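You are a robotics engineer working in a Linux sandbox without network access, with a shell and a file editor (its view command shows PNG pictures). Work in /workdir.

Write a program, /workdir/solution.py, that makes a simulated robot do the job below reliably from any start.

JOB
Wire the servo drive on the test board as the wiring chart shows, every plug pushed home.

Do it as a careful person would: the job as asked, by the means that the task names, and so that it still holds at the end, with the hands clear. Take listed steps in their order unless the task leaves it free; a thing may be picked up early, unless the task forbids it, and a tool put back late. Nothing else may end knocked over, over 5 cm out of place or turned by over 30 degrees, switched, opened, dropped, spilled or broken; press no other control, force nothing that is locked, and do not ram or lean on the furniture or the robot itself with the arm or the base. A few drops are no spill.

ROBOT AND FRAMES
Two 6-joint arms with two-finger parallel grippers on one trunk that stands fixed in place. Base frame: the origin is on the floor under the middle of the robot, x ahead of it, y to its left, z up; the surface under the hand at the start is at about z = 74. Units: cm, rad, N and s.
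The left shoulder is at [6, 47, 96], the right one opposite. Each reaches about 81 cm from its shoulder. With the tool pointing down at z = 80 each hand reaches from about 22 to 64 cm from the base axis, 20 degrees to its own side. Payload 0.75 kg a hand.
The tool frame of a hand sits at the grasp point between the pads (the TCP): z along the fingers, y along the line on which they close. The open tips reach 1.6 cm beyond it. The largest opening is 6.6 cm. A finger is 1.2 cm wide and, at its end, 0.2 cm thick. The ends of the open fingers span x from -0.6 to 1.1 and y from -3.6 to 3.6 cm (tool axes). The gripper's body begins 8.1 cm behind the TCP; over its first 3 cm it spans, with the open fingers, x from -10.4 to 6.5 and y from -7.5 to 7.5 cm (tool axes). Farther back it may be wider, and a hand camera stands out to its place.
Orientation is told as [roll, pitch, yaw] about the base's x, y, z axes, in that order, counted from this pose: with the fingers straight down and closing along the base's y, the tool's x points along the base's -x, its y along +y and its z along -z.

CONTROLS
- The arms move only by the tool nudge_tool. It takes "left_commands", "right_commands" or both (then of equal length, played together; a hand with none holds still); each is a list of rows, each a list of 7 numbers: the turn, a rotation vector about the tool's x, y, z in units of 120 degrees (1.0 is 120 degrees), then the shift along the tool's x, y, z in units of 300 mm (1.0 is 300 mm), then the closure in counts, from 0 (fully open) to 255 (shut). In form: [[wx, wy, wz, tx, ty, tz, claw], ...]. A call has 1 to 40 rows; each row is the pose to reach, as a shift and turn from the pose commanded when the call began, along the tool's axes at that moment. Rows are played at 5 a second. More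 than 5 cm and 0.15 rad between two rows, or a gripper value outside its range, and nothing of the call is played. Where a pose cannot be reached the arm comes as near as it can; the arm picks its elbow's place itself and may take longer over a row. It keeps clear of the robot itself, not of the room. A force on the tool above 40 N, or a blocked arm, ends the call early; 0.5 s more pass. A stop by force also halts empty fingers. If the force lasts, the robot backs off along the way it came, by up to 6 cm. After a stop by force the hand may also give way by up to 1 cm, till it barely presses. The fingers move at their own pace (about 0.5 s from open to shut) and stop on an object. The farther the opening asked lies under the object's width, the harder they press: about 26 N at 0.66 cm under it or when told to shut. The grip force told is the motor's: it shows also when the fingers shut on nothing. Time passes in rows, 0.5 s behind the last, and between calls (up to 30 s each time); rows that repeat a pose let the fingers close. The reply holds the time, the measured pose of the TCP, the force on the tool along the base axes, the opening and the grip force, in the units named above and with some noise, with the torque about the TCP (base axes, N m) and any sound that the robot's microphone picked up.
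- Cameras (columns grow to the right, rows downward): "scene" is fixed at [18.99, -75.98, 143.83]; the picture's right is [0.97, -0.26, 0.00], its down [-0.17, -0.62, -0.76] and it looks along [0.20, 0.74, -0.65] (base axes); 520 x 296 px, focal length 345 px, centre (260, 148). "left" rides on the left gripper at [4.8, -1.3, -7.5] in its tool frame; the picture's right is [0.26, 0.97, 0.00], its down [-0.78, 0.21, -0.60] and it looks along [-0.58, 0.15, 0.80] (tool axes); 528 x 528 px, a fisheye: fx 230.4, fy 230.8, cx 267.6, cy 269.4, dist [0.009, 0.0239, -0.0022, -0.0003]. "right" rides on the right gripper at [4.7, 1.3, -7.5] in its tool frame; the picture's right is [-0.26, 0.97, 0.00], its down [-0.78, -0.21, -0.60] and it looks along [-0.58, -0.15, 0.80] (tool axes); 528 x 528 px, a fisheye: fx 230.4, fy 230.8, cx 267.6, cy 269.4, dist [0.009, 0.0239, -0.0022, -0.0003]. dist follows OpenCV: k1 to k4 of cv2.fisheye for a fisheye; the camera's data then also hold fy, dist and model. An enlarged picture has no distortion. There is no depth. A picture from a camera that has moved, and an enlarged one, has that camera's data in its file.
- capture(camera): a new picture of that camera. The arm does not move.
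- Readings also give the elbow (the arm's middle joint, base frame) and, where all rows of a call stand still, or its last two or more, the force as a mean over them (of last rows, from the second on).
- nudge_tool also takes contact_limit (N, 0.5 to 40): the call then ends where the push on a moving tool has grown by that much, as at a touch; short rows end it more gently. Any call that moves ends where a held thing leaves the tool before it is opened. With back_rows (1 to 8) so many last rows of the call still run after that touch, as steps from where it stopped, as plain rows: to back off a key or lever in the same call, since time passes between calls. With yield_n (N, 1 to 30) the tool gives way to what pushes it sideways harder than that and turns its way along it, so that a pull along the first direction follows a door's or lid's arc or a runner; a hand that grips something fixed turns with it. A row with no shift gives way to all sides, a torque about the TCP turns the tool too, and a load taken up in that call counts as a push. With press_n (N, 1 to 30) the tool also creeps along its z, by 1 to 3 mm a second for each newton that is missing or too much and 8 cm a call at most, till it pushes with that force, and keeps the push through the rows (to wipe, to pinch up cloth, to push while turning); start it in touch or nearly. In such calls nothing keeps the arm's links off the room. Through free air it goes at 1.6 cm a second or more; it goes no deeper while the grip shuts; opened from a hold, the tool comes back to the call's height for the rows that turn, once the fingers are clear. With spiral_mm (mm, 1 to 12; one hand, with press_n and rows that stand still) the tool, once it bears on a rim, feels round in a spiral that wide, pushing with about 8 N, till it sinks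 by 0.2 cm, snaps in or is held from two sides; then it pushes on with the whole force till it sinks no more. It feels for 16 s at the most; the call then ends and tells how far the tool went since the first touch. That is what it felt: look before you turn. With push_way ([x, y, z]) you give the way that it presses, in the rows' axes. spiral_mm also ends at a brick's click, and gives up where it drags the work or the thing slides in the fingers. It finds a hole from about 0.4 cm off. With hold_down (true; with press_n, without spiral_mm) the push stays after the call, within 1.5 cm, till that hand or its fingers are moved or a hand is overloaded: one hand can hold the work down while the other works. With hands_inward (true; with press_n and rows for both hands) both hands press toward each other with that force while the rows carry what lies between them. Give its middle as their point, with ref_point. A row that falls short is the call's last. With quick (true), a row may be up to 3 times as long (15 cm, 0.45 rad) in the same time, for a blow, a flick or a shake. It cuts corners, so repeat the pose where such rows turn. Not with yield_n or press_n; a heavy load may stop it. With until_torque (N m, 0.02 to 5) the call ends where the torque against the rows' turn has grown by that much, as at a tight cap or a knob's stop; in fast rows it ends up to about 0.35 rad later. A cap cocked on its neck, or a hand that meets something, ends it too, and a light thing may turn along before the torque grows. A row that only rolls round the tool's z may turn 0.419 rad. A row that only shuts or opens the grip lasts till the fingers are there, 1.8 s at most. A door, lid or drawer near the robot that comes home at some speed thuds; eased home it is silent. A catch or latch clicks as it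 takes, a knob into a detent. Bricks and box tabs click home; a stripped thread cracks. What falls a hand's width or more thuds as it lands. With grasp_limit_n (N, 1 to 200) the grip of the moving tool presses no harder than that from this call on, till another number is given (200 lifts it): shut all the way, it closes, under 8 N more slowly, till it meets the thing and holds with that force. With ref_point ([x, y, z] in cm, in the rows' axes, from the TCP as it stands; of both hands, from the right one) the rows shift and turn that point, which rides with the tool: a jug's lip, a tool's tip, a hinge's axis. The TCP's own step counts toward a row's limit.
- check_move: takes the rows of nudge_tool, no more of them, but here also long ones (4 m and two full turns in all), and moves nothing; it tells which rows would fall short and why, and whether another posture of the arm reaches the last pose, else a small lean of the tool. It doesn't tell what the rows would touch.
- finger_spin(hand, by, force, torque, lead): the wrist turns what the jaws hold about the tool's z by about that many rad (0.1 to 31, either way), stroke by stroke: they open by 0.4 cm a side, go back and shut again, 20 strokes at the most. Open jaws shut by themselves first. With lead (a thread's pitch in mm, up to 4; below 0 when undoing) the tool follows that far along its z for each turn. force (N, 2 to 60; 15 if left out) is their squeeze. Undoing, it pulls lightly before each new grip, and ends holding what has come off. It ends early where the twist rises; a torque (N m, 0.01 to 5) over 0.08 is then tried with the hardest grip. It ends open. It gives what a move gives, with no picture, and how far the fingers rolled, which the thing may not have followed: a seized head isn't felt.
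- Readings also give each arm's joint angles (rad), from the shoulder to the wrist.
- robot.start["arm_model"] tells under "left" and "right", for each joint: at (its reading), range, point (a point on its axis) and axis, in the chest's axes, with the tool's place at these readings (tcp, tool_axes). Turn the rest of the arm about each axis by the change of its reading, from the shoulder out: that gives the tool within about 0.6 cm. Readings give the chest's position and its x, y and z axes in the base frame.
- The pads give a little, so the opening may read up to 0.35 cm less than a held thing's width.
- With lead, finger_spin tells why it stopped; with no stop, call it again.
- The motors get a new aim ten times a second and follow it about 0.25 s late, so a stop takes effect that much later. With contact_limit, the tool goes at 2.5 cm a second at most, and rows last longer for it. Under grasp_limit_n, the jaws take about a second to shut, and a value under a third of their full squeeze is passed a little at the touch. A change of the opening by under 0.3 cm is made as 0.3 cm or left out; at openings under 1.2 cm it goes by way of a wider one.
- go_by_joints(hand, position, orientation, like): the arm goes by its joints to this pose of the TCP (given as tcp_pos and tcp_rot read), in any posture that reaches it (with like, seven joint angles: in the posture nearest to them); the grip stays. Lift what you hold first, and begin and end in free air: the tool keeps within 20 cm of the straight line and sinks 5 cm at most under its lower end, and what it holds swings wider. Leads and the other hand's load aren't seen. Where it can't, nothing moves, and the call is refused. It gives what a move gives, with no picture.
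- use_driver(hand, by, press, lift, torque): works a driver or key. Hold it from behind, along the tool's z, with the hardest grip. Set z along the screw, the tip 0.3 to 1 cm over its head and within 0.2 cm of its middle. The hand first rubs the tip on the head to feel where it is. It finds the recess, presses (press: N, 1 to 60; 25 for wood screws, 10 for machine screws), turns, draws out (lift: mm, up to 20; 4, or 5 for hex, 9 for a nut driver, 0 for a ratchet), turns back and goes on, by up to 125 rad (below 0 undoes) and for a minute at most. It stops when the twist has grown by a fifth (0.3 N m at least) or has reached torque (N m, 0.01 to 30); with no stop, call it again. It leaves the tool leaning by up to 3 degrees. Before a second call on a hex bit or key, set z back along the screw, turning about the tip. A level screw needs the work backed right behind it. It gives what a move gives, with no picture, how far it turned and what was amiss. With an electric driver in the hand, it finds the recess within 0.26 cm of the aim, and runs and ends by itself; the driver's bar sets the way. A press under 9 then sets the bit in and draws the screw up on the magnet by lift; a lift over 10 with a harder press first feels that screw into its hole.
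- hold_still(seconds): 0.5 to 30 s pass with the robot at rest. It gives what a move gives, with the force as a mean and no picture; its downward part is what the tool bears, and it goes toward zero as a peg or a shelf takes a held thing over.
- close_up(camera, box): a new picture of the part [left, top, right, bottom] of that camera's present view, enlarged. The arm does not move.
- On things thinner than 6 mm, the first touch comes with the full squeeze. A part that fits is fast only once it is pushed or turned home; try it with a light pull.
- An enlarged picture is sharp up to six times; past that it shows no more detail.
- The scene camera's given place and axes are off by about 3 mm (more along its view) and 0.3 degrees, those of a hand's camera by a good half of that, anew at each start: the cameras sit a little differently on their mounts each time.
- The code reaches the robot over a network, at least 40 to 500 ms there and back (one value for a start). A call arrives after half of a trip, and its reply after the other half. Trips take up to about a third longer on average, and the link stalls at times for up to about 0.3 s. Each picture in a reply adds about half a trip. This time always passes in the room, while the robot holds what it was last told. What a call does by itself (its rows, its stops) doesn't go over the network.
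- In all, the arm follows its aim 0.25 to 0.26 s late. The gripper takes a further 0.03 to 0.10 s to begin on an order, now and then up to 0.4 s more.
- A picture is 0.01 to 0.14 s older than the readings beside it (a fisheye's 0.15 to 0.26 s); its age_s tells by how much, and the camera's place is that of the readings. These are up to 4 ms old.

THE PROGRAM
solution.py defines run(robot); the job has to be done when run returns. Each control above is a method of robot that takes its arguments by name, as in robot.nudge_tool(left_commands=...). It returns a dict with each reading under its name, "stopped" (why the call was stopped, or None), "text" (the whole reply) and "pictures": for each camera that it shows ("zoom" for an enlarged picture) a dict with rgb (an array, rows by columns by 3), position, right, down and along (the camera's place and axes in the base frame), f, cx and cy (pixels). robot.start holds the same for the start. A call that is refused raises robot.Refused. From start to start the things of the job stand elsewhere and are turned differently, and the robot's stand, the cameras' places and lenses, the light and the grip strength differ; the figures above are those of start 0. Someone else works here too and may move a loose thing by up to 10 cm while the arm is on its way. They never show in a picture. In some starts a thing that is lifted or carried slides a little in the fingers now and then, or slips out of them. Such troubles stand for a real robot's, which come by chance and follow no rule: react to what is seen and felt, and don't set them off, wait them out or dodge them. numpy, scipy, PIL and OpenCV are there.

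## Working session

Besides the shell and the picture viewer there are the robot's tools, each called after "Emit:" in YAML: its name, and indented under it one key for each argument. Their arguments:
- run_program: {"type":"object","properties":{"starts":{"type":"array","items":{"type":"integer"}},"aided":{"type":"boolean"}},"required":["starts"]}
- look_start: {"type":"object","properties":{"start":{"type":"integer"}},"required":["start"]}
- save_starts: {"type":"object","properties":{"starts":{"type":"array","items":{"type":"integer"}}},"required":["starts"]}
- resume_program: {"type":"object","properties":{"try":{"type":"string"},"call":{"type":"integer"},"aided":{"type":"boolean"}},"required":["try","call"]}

Start 0 reads:
t: 0.0
left_tcp_pos: [34.71, 7.0, 101.5]
left_tcp_rot: [0.012, 0.007, -0.002]
left_ft_force: [-0.6, 1.1, 0.4]
left_moment: [-0.01, 0.02, 0.0]
left_gripper_width: 6.61
left_gripper_force: 0.1
left_joint angles: [0.948, 0.499, 0.0, 1.007, 0.0, 1.651, 0.946]
left_elbow: [17.4, 31.1, 119.51]
right_tcp_pos: [30.96, -17.28, 105.26]
right_tcp_rot: [-0.007, 0.005, 0.002]
right_ft_force: [-0.6, -0.2, 0.2]
right_moment: [-0.07, 0.03, 0.0]
right_gripper_width: 6.61
right_gripper_force: 0.1
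right_joint angles: [0.873, 0.103, 0.0, 1.466, 0.0, 1.581, 0.869]
right_elbow: [11.78, -40.09, 125.18]
chest position: [0.0, -0.0, 96.0]
chest axes: [[1.0, -0.0002, 0.0], [0.0002, 1.0, 0.0], [0.0, 0.0, 1.0]]
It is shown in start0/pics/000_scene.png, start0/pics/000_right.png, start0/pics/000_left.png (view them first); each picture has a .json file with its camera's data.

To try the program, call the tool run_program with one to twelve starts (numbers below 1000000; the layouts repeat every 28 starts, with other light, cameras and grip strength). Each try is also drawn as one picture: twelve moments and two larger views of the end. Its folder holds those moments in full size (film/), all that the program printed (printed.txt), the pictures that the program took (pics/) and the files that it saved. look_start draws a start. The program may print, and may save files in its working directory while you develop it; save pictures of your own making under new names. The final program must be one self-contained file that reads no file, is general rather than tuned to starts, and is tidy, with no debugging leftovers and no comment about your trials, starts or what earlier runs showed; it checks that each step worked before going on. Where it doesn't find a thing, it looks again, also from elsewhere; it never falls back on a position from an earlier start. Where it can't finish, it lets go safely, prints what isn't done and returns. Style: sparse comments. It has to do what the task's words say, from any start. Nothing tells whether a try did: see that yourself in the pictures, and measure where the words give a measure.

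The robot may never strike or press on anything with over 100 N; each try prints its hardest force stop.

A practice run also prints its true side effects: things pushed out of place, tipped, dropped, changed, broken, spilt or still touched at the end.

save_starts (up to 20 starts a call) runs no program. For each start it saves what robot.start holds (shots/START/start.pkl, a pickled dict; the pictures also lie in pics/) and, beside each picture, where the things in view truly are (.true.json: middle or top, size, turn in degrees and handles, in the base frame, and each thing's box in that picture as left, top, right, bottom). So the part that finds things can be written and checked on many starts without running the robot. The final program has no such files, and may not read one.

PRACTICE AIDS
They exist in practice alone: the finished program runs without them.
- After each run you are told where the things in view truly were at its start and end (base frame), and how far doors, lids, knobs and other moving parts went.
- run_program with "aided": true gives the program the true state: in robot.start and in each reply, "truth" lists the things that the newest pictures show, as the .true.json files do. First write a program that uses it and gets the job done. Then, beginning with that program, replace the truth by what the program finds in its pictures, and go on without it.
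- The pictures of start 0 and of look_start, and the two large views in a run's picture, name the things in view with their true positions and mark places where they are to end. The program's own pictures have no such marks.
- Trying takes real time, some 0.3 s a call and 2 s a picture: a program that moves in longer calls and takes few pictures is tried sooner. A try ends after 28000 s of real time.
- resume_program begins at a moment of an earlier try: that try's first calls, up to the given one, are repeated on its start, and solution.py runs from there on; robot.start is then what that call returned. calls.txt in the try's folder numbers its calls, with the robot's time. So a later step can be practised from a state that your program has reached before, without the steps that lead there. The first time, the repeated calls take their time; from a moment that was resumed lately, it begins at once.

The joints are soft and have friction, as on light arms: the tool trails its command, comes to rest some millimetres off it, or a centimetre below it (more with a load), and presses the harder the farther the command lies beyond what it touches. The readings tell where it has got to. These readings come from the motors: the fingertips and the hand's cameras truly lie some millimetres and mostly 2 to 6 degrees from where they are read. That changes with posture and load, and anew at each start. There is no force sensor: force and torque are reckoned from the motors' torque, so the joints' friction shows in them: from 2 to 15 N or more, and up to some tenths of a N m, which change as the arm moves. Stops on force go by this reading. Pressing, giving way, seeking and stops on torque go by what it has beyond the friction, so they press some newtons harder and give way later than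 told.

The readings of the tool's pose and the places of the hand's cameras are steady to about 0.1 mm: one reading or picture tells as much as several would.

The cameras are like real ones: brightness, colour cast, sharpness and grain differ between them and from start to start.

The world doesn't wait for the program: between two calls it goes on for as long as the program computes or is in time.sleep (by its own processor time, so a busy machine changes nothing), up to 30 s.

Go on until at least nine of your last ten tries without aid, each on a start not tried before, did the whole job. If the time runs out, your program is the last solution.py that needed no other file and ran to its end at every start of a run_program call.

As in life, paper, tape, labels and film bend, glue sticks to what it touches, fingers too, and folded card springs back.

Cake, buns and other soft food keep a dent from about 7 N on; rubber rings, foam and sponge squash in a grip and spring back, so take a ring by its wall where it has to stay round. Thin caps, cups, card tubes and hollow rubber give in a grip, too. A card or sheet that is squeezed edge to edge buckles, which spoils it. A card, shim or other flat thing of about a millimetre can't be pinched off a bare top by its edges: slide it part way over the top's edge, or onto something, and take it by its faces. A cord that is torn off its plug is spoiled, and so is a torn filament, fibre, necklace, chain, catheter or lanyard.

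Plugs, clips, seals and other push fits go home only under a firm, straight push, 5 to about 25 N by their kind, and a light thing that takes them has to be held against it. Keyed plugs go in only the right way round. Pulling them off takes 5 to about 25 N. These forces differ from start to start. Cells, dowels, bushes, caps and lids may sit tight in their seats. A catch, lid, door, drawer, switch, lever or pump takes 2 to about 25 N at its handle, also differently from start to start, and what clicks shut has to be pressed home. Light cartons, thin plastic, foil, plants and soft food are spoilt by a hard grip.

```bash
cd /workdir; ls -laR . | head -50; cat start0/pics/*.json; nproc; free -g
```

```text
.:
total 16
drwxr-xr-x  4 agent agent 4096 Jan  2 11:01 .
drwxr-xr-x 22 root  root  4096 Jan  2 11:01 ..
drwxr-xr-x  2 agent agent 4096 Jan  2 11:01 pics
drwxr-xr-x  3 agent agent 4096 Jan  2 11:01 start0

./pics:
total 8
drwxr-xr-x 2 agent agent 4096 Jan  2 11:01 .
drwxr-xr-x 4 agent agent 4096 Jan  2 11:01 ..

./start0:
total 12
drwxr-xr-x 3 agent agent 4096 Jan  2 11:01 .
drwxr-xr-x 4 agent agent 4096 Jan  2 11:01 ..
drwxr-xr-x 2 agent agent 4096 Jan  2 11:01 pics

./start0/pics:
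total 1076
drwxr-xr-x 2 agent agent   4096 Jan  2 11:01 .
drwxr-xr-x 3 agent agent   4096 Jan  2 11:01 ..
-rw-r--r-- 1 agent agent    271 Jan  1  1970 000_left.json
-rw-r--r-- 1 agent agent 383205 Jan  1  1970 000_left.png
-rw-r--r-- 1 agent agent    274 Jan  1  1970 000_right.json
-rw-r--r-- 1 agent agent 428539 Jan  1  1970 000_right.png
-rw-r--r-- 1 agent agent    197 Jan  1  1970 000_scene.json
-rw-r--r-- 1 agent agent 263852 Jan  1  1970 000_scene.png
{"position": [29.94, 5.57, 108.99], "right": [-0.2536, 0.9672, 0.0139], "down": [0.7807, 0.1963, 0.5932], "along": [0.5711, 0.1614, -0.8049], "f": 230.4, "cx": 267.6, "cy": 269.4, "fy": 230.8, "dist": [0.009, 0.0239, -0.0022, -0.0003], "model": "fisheye", "age_s": 0.205}{"position": [26.16, -15.93, 112.83], "right": [0.2552, 0.9669, -0.0075], "down": [0.779, -0.2009, 0.5939], "along": [0.5727, -0.1574, -0.8045], "f": 230.4, "cx": 267.6, "cy": 269.4, "fy": 230.8, "dist": [0.009, 0.0239, -0.0022, -0.0003], "model": "fisheye", "age_s": 0.238}{"position": [18.99, -75.98, 143.83], "right": [0.9658, -0.2591, 0.0], "down": [-0.1676, -0.6248, -0.7626], "along": [0.1976, 0.7365, -0.6469], "f": 345.4, "cx": 260.0, "cy": 148.0, "age_s": 0.095}2
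               total        used        free      shared  buff/cache   available
Mem:               3           0           3           0           0           3
Swap:              0           0           0
```

View /workdir/start0/pics/000_scene.png

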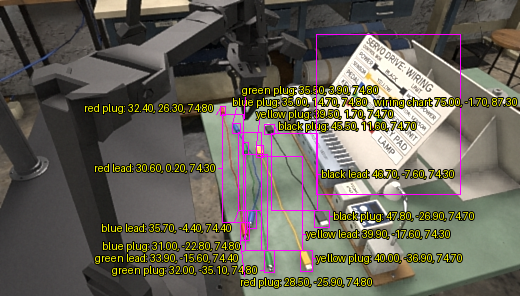

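View /workdir/start0/pics/000_right.png

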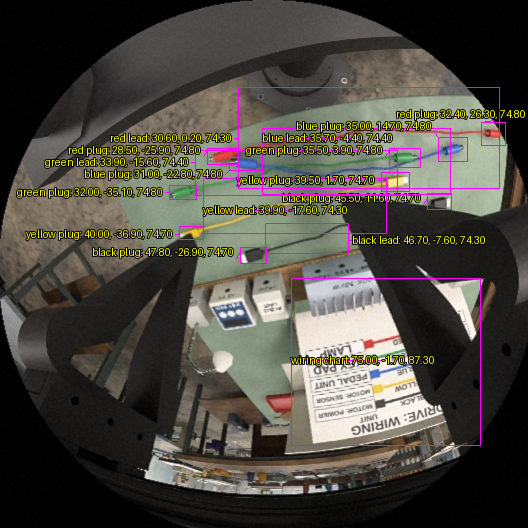

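View /workdir/start0/pics/000_left.png

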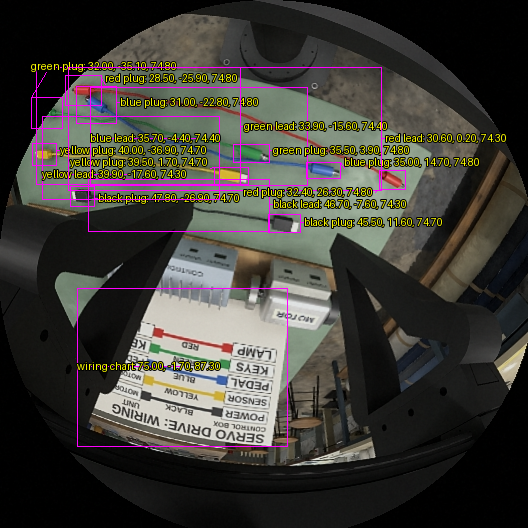

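Emit:
save_starts:
  starts: [0,1,2,3,4,5,6,7,8,9,10,11,12,13,14,15,16,17,18,19]

```text
shots/0: start.pkl, pics/000_scene.true.json, pics/000_right.true.json, pics/000_left.true.json
shots/1: start.pkl, pics/000_scene.true.json, pics/000_right.true.json, pics/000_left.true.json
shots/2: start.pkl, pics/000_scene.true.json, pics/000_right.true.json, pics/000_left.true.json
shots/3: start.pkl, pics/000_scene.true.json, pics/000_right.true.json, pics/000_left.true.json
shots/4: start.pkl, pics/000_scene.true.json, pics/000_right.true.json, pics/000_left.true.json
shots/5: start.pkl, pics/000_scene.true.json, pics/000_right.true.json, pics/000_left.true.json
shots/6: start.pkl, pics/000_scene.true.json, pics/000_right.true.json, pics/000_left.true.json
shots/7: start.pkl, pics/000_scene.true.json, pics/000_right.true.json, pics/000_left.true.json
shots/8: start.pkl, pics/000_scene.true.json, pics/000_right.true.json, pics/000_left.true.json
shots/9: start.pkl, pics/000_scene.true.json, pics/000_right.true.json, pics/000_left.true.json
shots/10: start.pkl, pics/000_scene.true.json, pics/000_right.true.json, pics/000_left.true.json
shots/11: start.pkl, pics/000_scene.true.json, pics/000_right.true.json, pics/000_left.true.json
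shots/12: start.pkl, pics/000_scene.true.json, pics/000_right.true.json, pics/000_left.true.json
shots/13: start.pkl, pics/000_scene.true.json, pics/000_right.true.json, pics/000_left.true.json
shots/14: start.pkl, pics/000_scene.true.json, pics/000_right.true.json, pics/000_left.true.json
shots/15: start.pkl, pics/000_scene.true.json, pics/000_right.true.json, pics/000_left.true.json
shots/16: start.pkl, pics/000_scene.true.json, pics/000_right.true.json, pics/000_left.true.json
shots/17: start.pkl, pics/000_scene.true.json, pics/000_right.true.json, pics/000_left.true.json
shots/18: start.pkl, pics/000_scene.true.json, pics/000_right.true.json, pics/000_left.true.json
shots/19: start.pkl, pics/000_scene.true.json, pics/000_right.true.json, pics/000_left.true.json
```

Emit:
save_starts:
  starts: [20,21,22,23,24,25,26,27,28,29,30,31]

```text
shots/20: start.pkl, pics/000_scene.true.json, pics/000_right.true.json, pics/000_left.true.json
shots/21: start.pkl, pics/000_scene.true.json, pics/000_right.true.json, pics/000_left.true.json
shots/22: start.pkl, pics/000_scene.true.json, pics/000_right.true.json, pics/000_left.true.json
shots/23: start.pkl, pics/000_scene.true.json, pics/000_right.true.json, pics/000_left.true.json
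shots/24: start.pkl, pics/000_scene.true.json, pics/000_right.true.json, pics/000_left.true.json
shots/25: start.pkl, pics/000_scene.true.json, pics/000_right.true.json, pics/000_left.true.json
shots/26: start.pkl, pics/000_scene.true.json, pics/000_right.true.json, pics/000_left.true.json
shots/27: start.pkl, pics/000_scene.true.json, pics/000_right.true.json, pics/000_left.true.json
shots/28: start.pkl, pics/000_scene.true.json, pics/000_right.true.json, pics/000_left.true.json
shots/29: start.pkl, pics/000_scene.true.json, pics/000_right.true.json, pics/000_left.true.json
shots/30: start.pkl, pics/000_scene.true.json, pics/000_right.true.json, pics/000_left.true.json
shots/31: start.pkl, pics/000_scene.true.json, pics/000_right.true.json, pics/000_left.true.json
```

```bash
cd /workdir; ls -R shots/0; cat shots/0/pics/000_scene.true.json; echo; cat shots/0/pics/000_right.true.json; python3 -c "
import pickle
d=pickle.load(open('shots/0/start.pkl','rb'))
for k,v in d.items():
    if k=='pictures':
        for c,p in v.items(): print(c,{a:(b if a!='rgb' else b.shape) for a,b in p.items()})
    else: print(k,v)
"; python3 -V; pip list 2>/dev/null
```

```text
shots/0:
pics
start.pkl

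shots/0/pics:
000_left.json
000_left.png
000_left.true.json
000_right.json
000_right.png
000_right.true.json
000_scene.json
000_scene.png
000_scene.true.json
{"time_s": 0.0, "things": [{"name": "black lead", "centre": [46.7, -7.6, 74.3], "corners": [[47.7, -24.6, 74.7], [45.7, 9.3, 74.7], [45.7, 9.3, 74.7], [47.7, -24.6, 74.7]], "top_z": 74.7, "box": [271, 133, 317, 210]}, {"name": "black plug", "centre": [45.5, 11.6, 74.7], "size": [2.2, 1.5, 5.0], "yaw": 3.0, "tilt": 90, "foot_top_z": [74.0, 75.5], "box": [264, 124, 274, 134]}, {"name": "black plug", "centre": [47.8, -26.9, 74.7], "size": [2.2, 1.5, 5.0], "yaw": -177.0, "tilt": 90, "foot_top_z": [74.0, 75.5], "box": [314, 210, 329, 227]}, {"name": "yellow lead", "centre": [39.9, -17.6, 74.3], "corners": [[40.0, -34.6, 74.7], [39.6, -0.6, 74.7], [39.6, -0.6, 74.7], [40.0, -34.6, 74.7]], "top_z": 74.7, "box": [261, 156, 302, 250]}, {"name": "yellow plug", "centre": [39.5, 1.7, 74.7], "size": [1.6, 1.4, 5.0], "yaw": 1.0, "tilt": 90, "foot_top_z": [74.0, 75.4], "box": [256, 145, 263, 157]}, {"name": "yellow plug", "centre": [40.0, -36.9, 74.7], "size": [1.6, 1.4, 5.0], "yaw": -179.0, "tilt": 90, "foot_top_z": [74.0, 75.4], "box": [300, 250, 312, 271]}, {"name": "blue lead", "centre": [35.7, -4.4, 74.4], "corners": [[35.3, 12.4, 74.8], [35.3, 12.4, 74.8], [31.9, -20.6, 74.8], [31.9, -20.6, 74.8]], "top_z": 74.8, "box": [238, 132, 261, 210]}, {"name": "blue plug", "centre": [35.0, 14.7, 74.8], "size": [1.6, 1.6, 5.1], "yaw": 7.0, "tilt": 90, "foot_top_z": [73.9, 75.7], "box": [232, 123, 240, 133]}, {"name": "blue plug", "centre": [31.0, -22.8, 74.8], "size": [1.6, 1.6, 5.1], "yaw": 156.0, "tilt": 90, "foot_top_z": [73.9, 75.7], "box": [247, 210, 256, 228]}, {"name": "green lead", "centre": [33.9, -15.6, 74.4], "corners": [[35.3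, 1.6, 74.8], [35.3, 1.6, 74.8], [32.2, -32.8, 74.8], [32.2, -32.8, 74.8]], "top_z": 74.8, "box": [245, 154, 267, 250]}, {"name": "green plug", "centre": [35.5, 3.9, 74.8], "size": [1.6, 1.6, 5.1], "yaw": -5.0, "tilt": 90, "foot_top_z": [73.9, 75.7], "box": [242, 142, 248, 154]}, {"name": "green plug", "centre": [32.0, -35.1, 74.8], "size": [1.6, 1.6, 5.1], "yaw": 175.0, "tilt": 90, "foot_top_z": [73.9, 75.7], "box": [264, 250, 274, 272]}, {"name": "red lead", "centre": [30.6, 0.2, 74.3], "corners": [[32.2, 23.9, 74.8], [32.2, 23.9, 74.8], [28.6, -23.6, 74.8], [28.6, -23.6, 74.8]], "top_z": 74.8, "box": [222, 114, 243, 222]}, {"name": "red plug", "centre": [32.4, 26.3, 74.8], "size": [1.6, 1.6, 5.1], "yaw": -4.0, "tilt": 90, "foot_top_z": [73.9, 75.7], "box": [220, 106, 225, 115]}, {"name": "red plug", "centre": [28.5, -25.9, 74.8], "size": [1.6, 1.6, 5.1], "yaw": 177.0, "tilt": 90, "foot_top_z": [73.9, 75.7], "box": [240, 222, 249, 240]}, {"name": "wiring chart", "centre": [75.0, -1.7, 87.3], "size": [42.0, 19.3, 26.5], "yaw": -89.0, "tilt": 0, "foot_top_z": [74.0, 100.5], "box": [316, 34, 460, 194]}]}
{"time_s": 0.0, "things": [{"name": "black lead", "centre": [46.7, -7.6, 74.3], "corners": [[47.7, -24.6, 74.7], [45.7, 9.3, 74.7], [45.7, 9.3, 74.7], [47.7, -24.6, 74.7]], "top_z": 74.7, "box": [265, 223, 348, 253]}, {"name": "black plug", "centre": [45.5, 11.6, 74.7], "size": [2.2, 1.5, 5.0], "yaw": 3.0, "tilt": 90, "foot_top_z": [74.0, 75.5], "box": [427, 193, 451, 209]}, {"name": "black plug", "centre": [47.8, -26.9, 74.7], "size": [2.2, 1.5, 5.0], "yaw": -177.0, "tilt": 90, "foot_top_z": [74.0, 75.5], "box": [240, 247, 266, 263]}, {"name": "yellow lead", "centre": [39.9, -17.6, 74.3], "corners": [[40.0, -34.6, 74.7], [39.6, -0.6, 74.7], [39.6, -0.6, 74.7], [40.0, -34.6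, 74.7]], "top_z": 74.7, "box": [203, 178, 386, 233]}, {"name": "yellow plug", "centre": [39.5, 1.7, 74.7], "size": [1.6, 1.4, 5.0], "yaw": 1.0, "tilt": 90, "foot_top_z": [74.0, 75.4], "box": [381, 172, 409, 191]}, {"name": "yellow plug", "centre": [40.0, -36.9, 74.7], "size": [1.6, 1.4, 5.0], "yaw": -179.0, "tilt": 90, "foot_top_z": [74.0, 75.4], "box": [179, 226, 203, 239]}, {"name": "blue lead", "centre": [35.7, -4.4, 74.4], "corners": [[35.3, 12.4, 74.8], [35.3, 12.4, 74.8], [31.9, -20.6, 74.8], [31.9, -20.6, 74.8]], "top_z": 74.8, "box": [262, 128, 450, 194]}, {"name": "blue plug", "centre": [35.0, 14.7, 74.8], "size": [1.6, 1.6, 5.1], "yaw": 7.0, "tilt": 90, "foot_top_z": [73.9, 75.7], "box": [438, 137, 467, 161]}, {"name": "blue plug", "centre": [31.0, -22.8, 74.8], "size": [1.6, 1.6, 5.1], "yaw": 156.0, "tilt": 90, "foot_top_z": [73.9, 75.7], "box": [229, 157, 262, 170]}, {"name": "green lead", "centre": [33.9, -15.6, 74.4], "corners": [[35.3, 1.6, 74.8], [35.3, 1.6, 74.8], [32.2, -32.8, 74.8], [32.2, -32.8, 74.8]], "top_z": 74.8, "box": [195, 150, 397, 195]}, {"name": "green plug", "centre": [35.5, 3.9, 74.8], "size": [1.6, 1.6, 5.1], "yaw": -5.0, "tilt": 90, "foot_top_z": [73.9, 75.7], "box": [389, 148, 420, 167]}, {"name": "green plug", "centre": [32.0, -35.1, 74.8], "size": [1.6, 1.6, 5.1], "yaw": 175.0, "tilt": 90, "foot_top_z": [73.9, 75.7], "box": [169, 185, 196, 199]}, {"name": "red lead", "centre": [30.6, 0.2, 74.3], "corners": [[32.2, 23.9, 74.8], [32.2, 23.9, 74.8], [28.6, -23.6, 74.8], [28.6, -23.6, 74.8]], "top_z": 74.8, "box": [238, 87, 499, 188]}, {"name": "red plug", "centre": [32.4, 26.3, 74.8], "size": [1.6, 1.6, 5.1], "yaw": -4.0, "tilt": 90, "foot_top_z": [73.9, 75.7], "box": [481, 122, 505, 145]}, {"name": "red plug", "centre": [28.5, -25.9,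 74.8], "size": [1.6, 1.6, 5.1], "yaw": 177.0, "tilt": 90, "foot_top_z": [73.9, 75.7], "box": [207, 148, 238, 164]}, {"name": "wiring chart", "centre": [75.0, -1.7, 87.3], "size": [42.0, 19.3, 26.5], "yaw": -89.0, "tilt": 0, "foot_top_z": [74.0, 100.5], "box": [291, 278, 480, 445]}]}stopped None
text t: 0.0
left_tcp_pos: [34.71, 7.0, 101.5]
left_tcp_rot: [0.012, 0.007, -0.002]
left_ft_force: [-0.6, 1.1, 0.4]
left_moment: [-0.01, 0.02, 0.0]
left_gripper_width: 6.61
left_gripper_force: 0.1
left_joint angles: [0.948, 0.499, 0.0, 1.007, 0.0, 1.651, 0.946]
left_elbow: [17.4, 31.1, 119.51]
right_tcp_pos: [30.96, -17.28, 105.26]
right_tcp_rot: [-0.007, 0.005, 0.002]
right_ft_force: [-0.6, -0.2, 0.2]
right_moment: [-0.07, 0.03, 0.0]
right_gripper_width: 6.61
right_gripper_force: 0.1
right_joint angles: [0.873, 0.103, 0.0, 1.466, 0.0, 1.581, 0.869]
right_elbow: [11.78, -40.09, 125.18]
chest position: [0.0, -0.0, 96.0]
chest axes: [[1.0, -0.0002, 0.0], [0.0002, 1.0, 0.0], [0.0, 0.0, 1.0]]
t 0.0
left_tcp_pos [34.71, 7.0, 101.5]
left_tcp_rot [0.012, 0.007, -0.002]
left_ft_force [-0.6, 1.1, 0.4]
left_moment [-0.01, 0.02, 0.0]
left_gripper_width 6.61
left_gripper_force 0.1
left_joint angles [0.948, 0.499, 0.0, 1.007, 0.0, 1.651, 0.946]
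left_elbow [17.4, 31.1, 119.51]
right_tcp_pos [30.96, -17.28, 105.26]
right_tcp_rot [-0.007, 0.005, 0.002]
right_ft_force [-0.6, -0.2, 0.2]
right_moment [-0.07, 0.03, 0.0]
right_gripper_width 6.61
right_gripper_force 0.1
right_joint angles [0.873, 0.103, 0.0, 1.466, 0.0, 1.581, 0.869]
right_elbow [11.78, -40.09, 125.18]
chest position [0.0, -0.0, 96.0]
chest axes [[1.0, -0.0002, 0.0], [0.0002, 1.0, 0.0], [0.0, 0.0, 1.0]]
scene {'position': array([ 18.99, -75.98, 143.83]), 'right': array([ 0.9658, -0.2591,  0.    ]), 'down': array([-0.1676, -0.6248, -0.7626]), 'along': array([ 0.1976,  0.7365, -0.6469]), 'f': 345.4, 'cx': 260.0, 'cy': 148.0, 'age_s': 0.095, 'rgb': (296, 520, 3)}
right {'position': array([ 26.16, -15.93, 112.83]), 'right': array([ 0.2552,  0.9669, -0.0075]), 'down': array([ 0.779 , -0.2009,  0.5939]), 'along': array([ 0.5727, -0.1574, -0.8045]), 'f': 230.4, 'cx': 267.6, 'cy': 269.4, 'fy': 230.8, 'dist': array([ 0.009 ,  0.0239, -0.0022, -0.0003]), 'model': 'fisheye', 'age_s': 0.238, 'rgb': (528, 528, 3)}
left {'position': array([ 29.94,   5.57, 108.99]), 'right': array([-0.2536,  0.9672,  0.0139]), 'down': array([0.7807, 0.1963, 0.5932]), 'along': array([ 0.5711,  0.1614, -0.8049]), 'f': 230.4, 'cx': 267.6, 'cy': 269.4, 'fy': 230.8, 'dist': array([ 0.009 ,  0.0239, -0.0022, -0.0003]), 'model': 'fisheye', 'age_s': 0.205, 'rgb': (528, 528, 3)}
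arm_model {'left': {'at': [0.94789, 0.49882, 0.0, 1.00636, 0.00035, 1.65073, 0.94632], 'range': [[-3.05433, 3.05433], [-1.81514, 1.22173], [0.0, 0.0], [0.03491, 3.10669], [-3.05433, 3.05433], [-1.8326, 2.19911], [-3.05433, 3.05433]], 'point': [[6.0, 47.0, -4.81], [6.0, 47.0, 0.0], [6.0, 47.0, 0.0], [17.42, 31.1, 23.5], [29.07, 14.89, 24.81], [34.89, 6.78, 25.46], [34.8, 6.9, 14.99]], 'axis': [[0.0, 0.0, -1.0], [0.8122, 0.5834, 0.0], [0.0, 0.0, 0.0], [0.8122, 0.5834, 0.0], [-0.5821, 0.8104, -0.0656], [0.8122, 0.5834, -0.0004], [0.0086, -0.0114, 0.9999]], 'slides': [False, False, False, False, False, False, False], 'tcp': [34.72, 7.01, 5.49], 'tool_axes': [[-1.0, 0.0008, 0.0078], [0.0009, 0.9999, 0.0114], [-0.0078, 0.0114, -0.9999]]}, 'right': {'at': [0.87266, 0.10297, 0.0, 1.46695, 0.00017, 1.58144, 0.86987], 'range': [[-3.05433, 3.05433], [-1.81514, 1.22173], [0.0, 0.0], [0.03491, 3.10669], [-3.05433, 3.05433], [-1.8326, 2.19911], [-3.05433, 3.05433]], 'point': [[6.0, -47.0, -4.8], [6.0, -47.0, 0.0], [6.0, -47.0, 0.0], [11.79, -40.1, 29.23], [24.65, -24.78, 29.25], [31.07, -17.12, 29.26], [31.01, -17.19, 18.78]], 'axis': [[0.0, 0.0, 1.0], [-0.7661, 0.6428, 0.0], [0.0, 0.0, 0.0], [-0.7661, 0.6428, 0.0], [0.6428, 0.7661, 0.0009], [-0.7661, 0.6428, 0.0002], [-0.0064, -0.0073, -1.0]], 'slides': [False, False, False, False, False, False, False], 'tcp': [30.95, -17.26, 9.28], 'tool_axes': [[-1.0, -0.002, 0.0056], [-0.0021, 1.0, -0.0073], [-0.0056, -0.0073, -1.0]]}}
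Python 3.13.15
```

```bash
cd /workdir; mkdir -p v; cat > mont.py <<'E'
import sys,cv2,numpy as np
def mont(files,cols,out,scale=1):
    ims=[cv2.imread(f) if isinstance(f,str) else f for f in files]
    ims=[cv2.resize(i,None,fx=scale,fy=scale,interpolation=cv2.INTER_CUBIC if scale>1 else cv2.INTER_AREA) for i in ims]
    h=max(i.shape[0] for i in ims);w=max(i.shape[1] for i in ims)
    rows=(len(ims)+cols-1)//cols
    M=np.zeros((rows*h,cols*w,3),np.uint8)
    for k,i in enumerate(ims): M[k//cols*h:k//cols*h+i.shape[0],k%cols*w:k%cols*w+i.shape[1]]=i
    cv2.imwrite(out,M)
if __name__=='__main__':
    mont(sys.argv[4:],int(sys.argv[2]),sys.argv[1],float(sys.argv[3]))
E
python3 mont.py v/a.png 3 1 $(for i in $(seq 0 11); do echo shots/$i/pics/000_scene.png; done); python3 mont.py v/b.png 3 1 $(for i in $(seq 0 5); do echo shots/$i/pics/000_right.png; done); python3 -c "
import importlib
for m in ['numpy','scipy','cv2','PIL','torch','sklearn','skimage','matplotlib','numba']:
    try: print(m, importlib.import_module(m).__version__)
    except Exception as e: print(m,'no')
"; fc-list | head; find / -name "*.ttf" 2>/dev/null | head; which gcc g++ cc
```

```text
numpy 2.3.5
scipy 1.16.1
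cv2 4.12.0
PIL 12.3.0
torch no
sklearn no
skimage no
matplotlib no
numba no
which: no gcc in (/usr/local/sbin:/usr/local/bin:/usr/sbin:/usr/bin:/sbin:/bin)
which: no g++ in (/usr/local/sbin:/usr/local/bin:/usr/sbin:/usr/bin:/sbin:/bin)
which: no cc in (/usr/local/sbin:/usr/local/bin:/usr/sbin:/usr/bin:/sbin:/bin)
```

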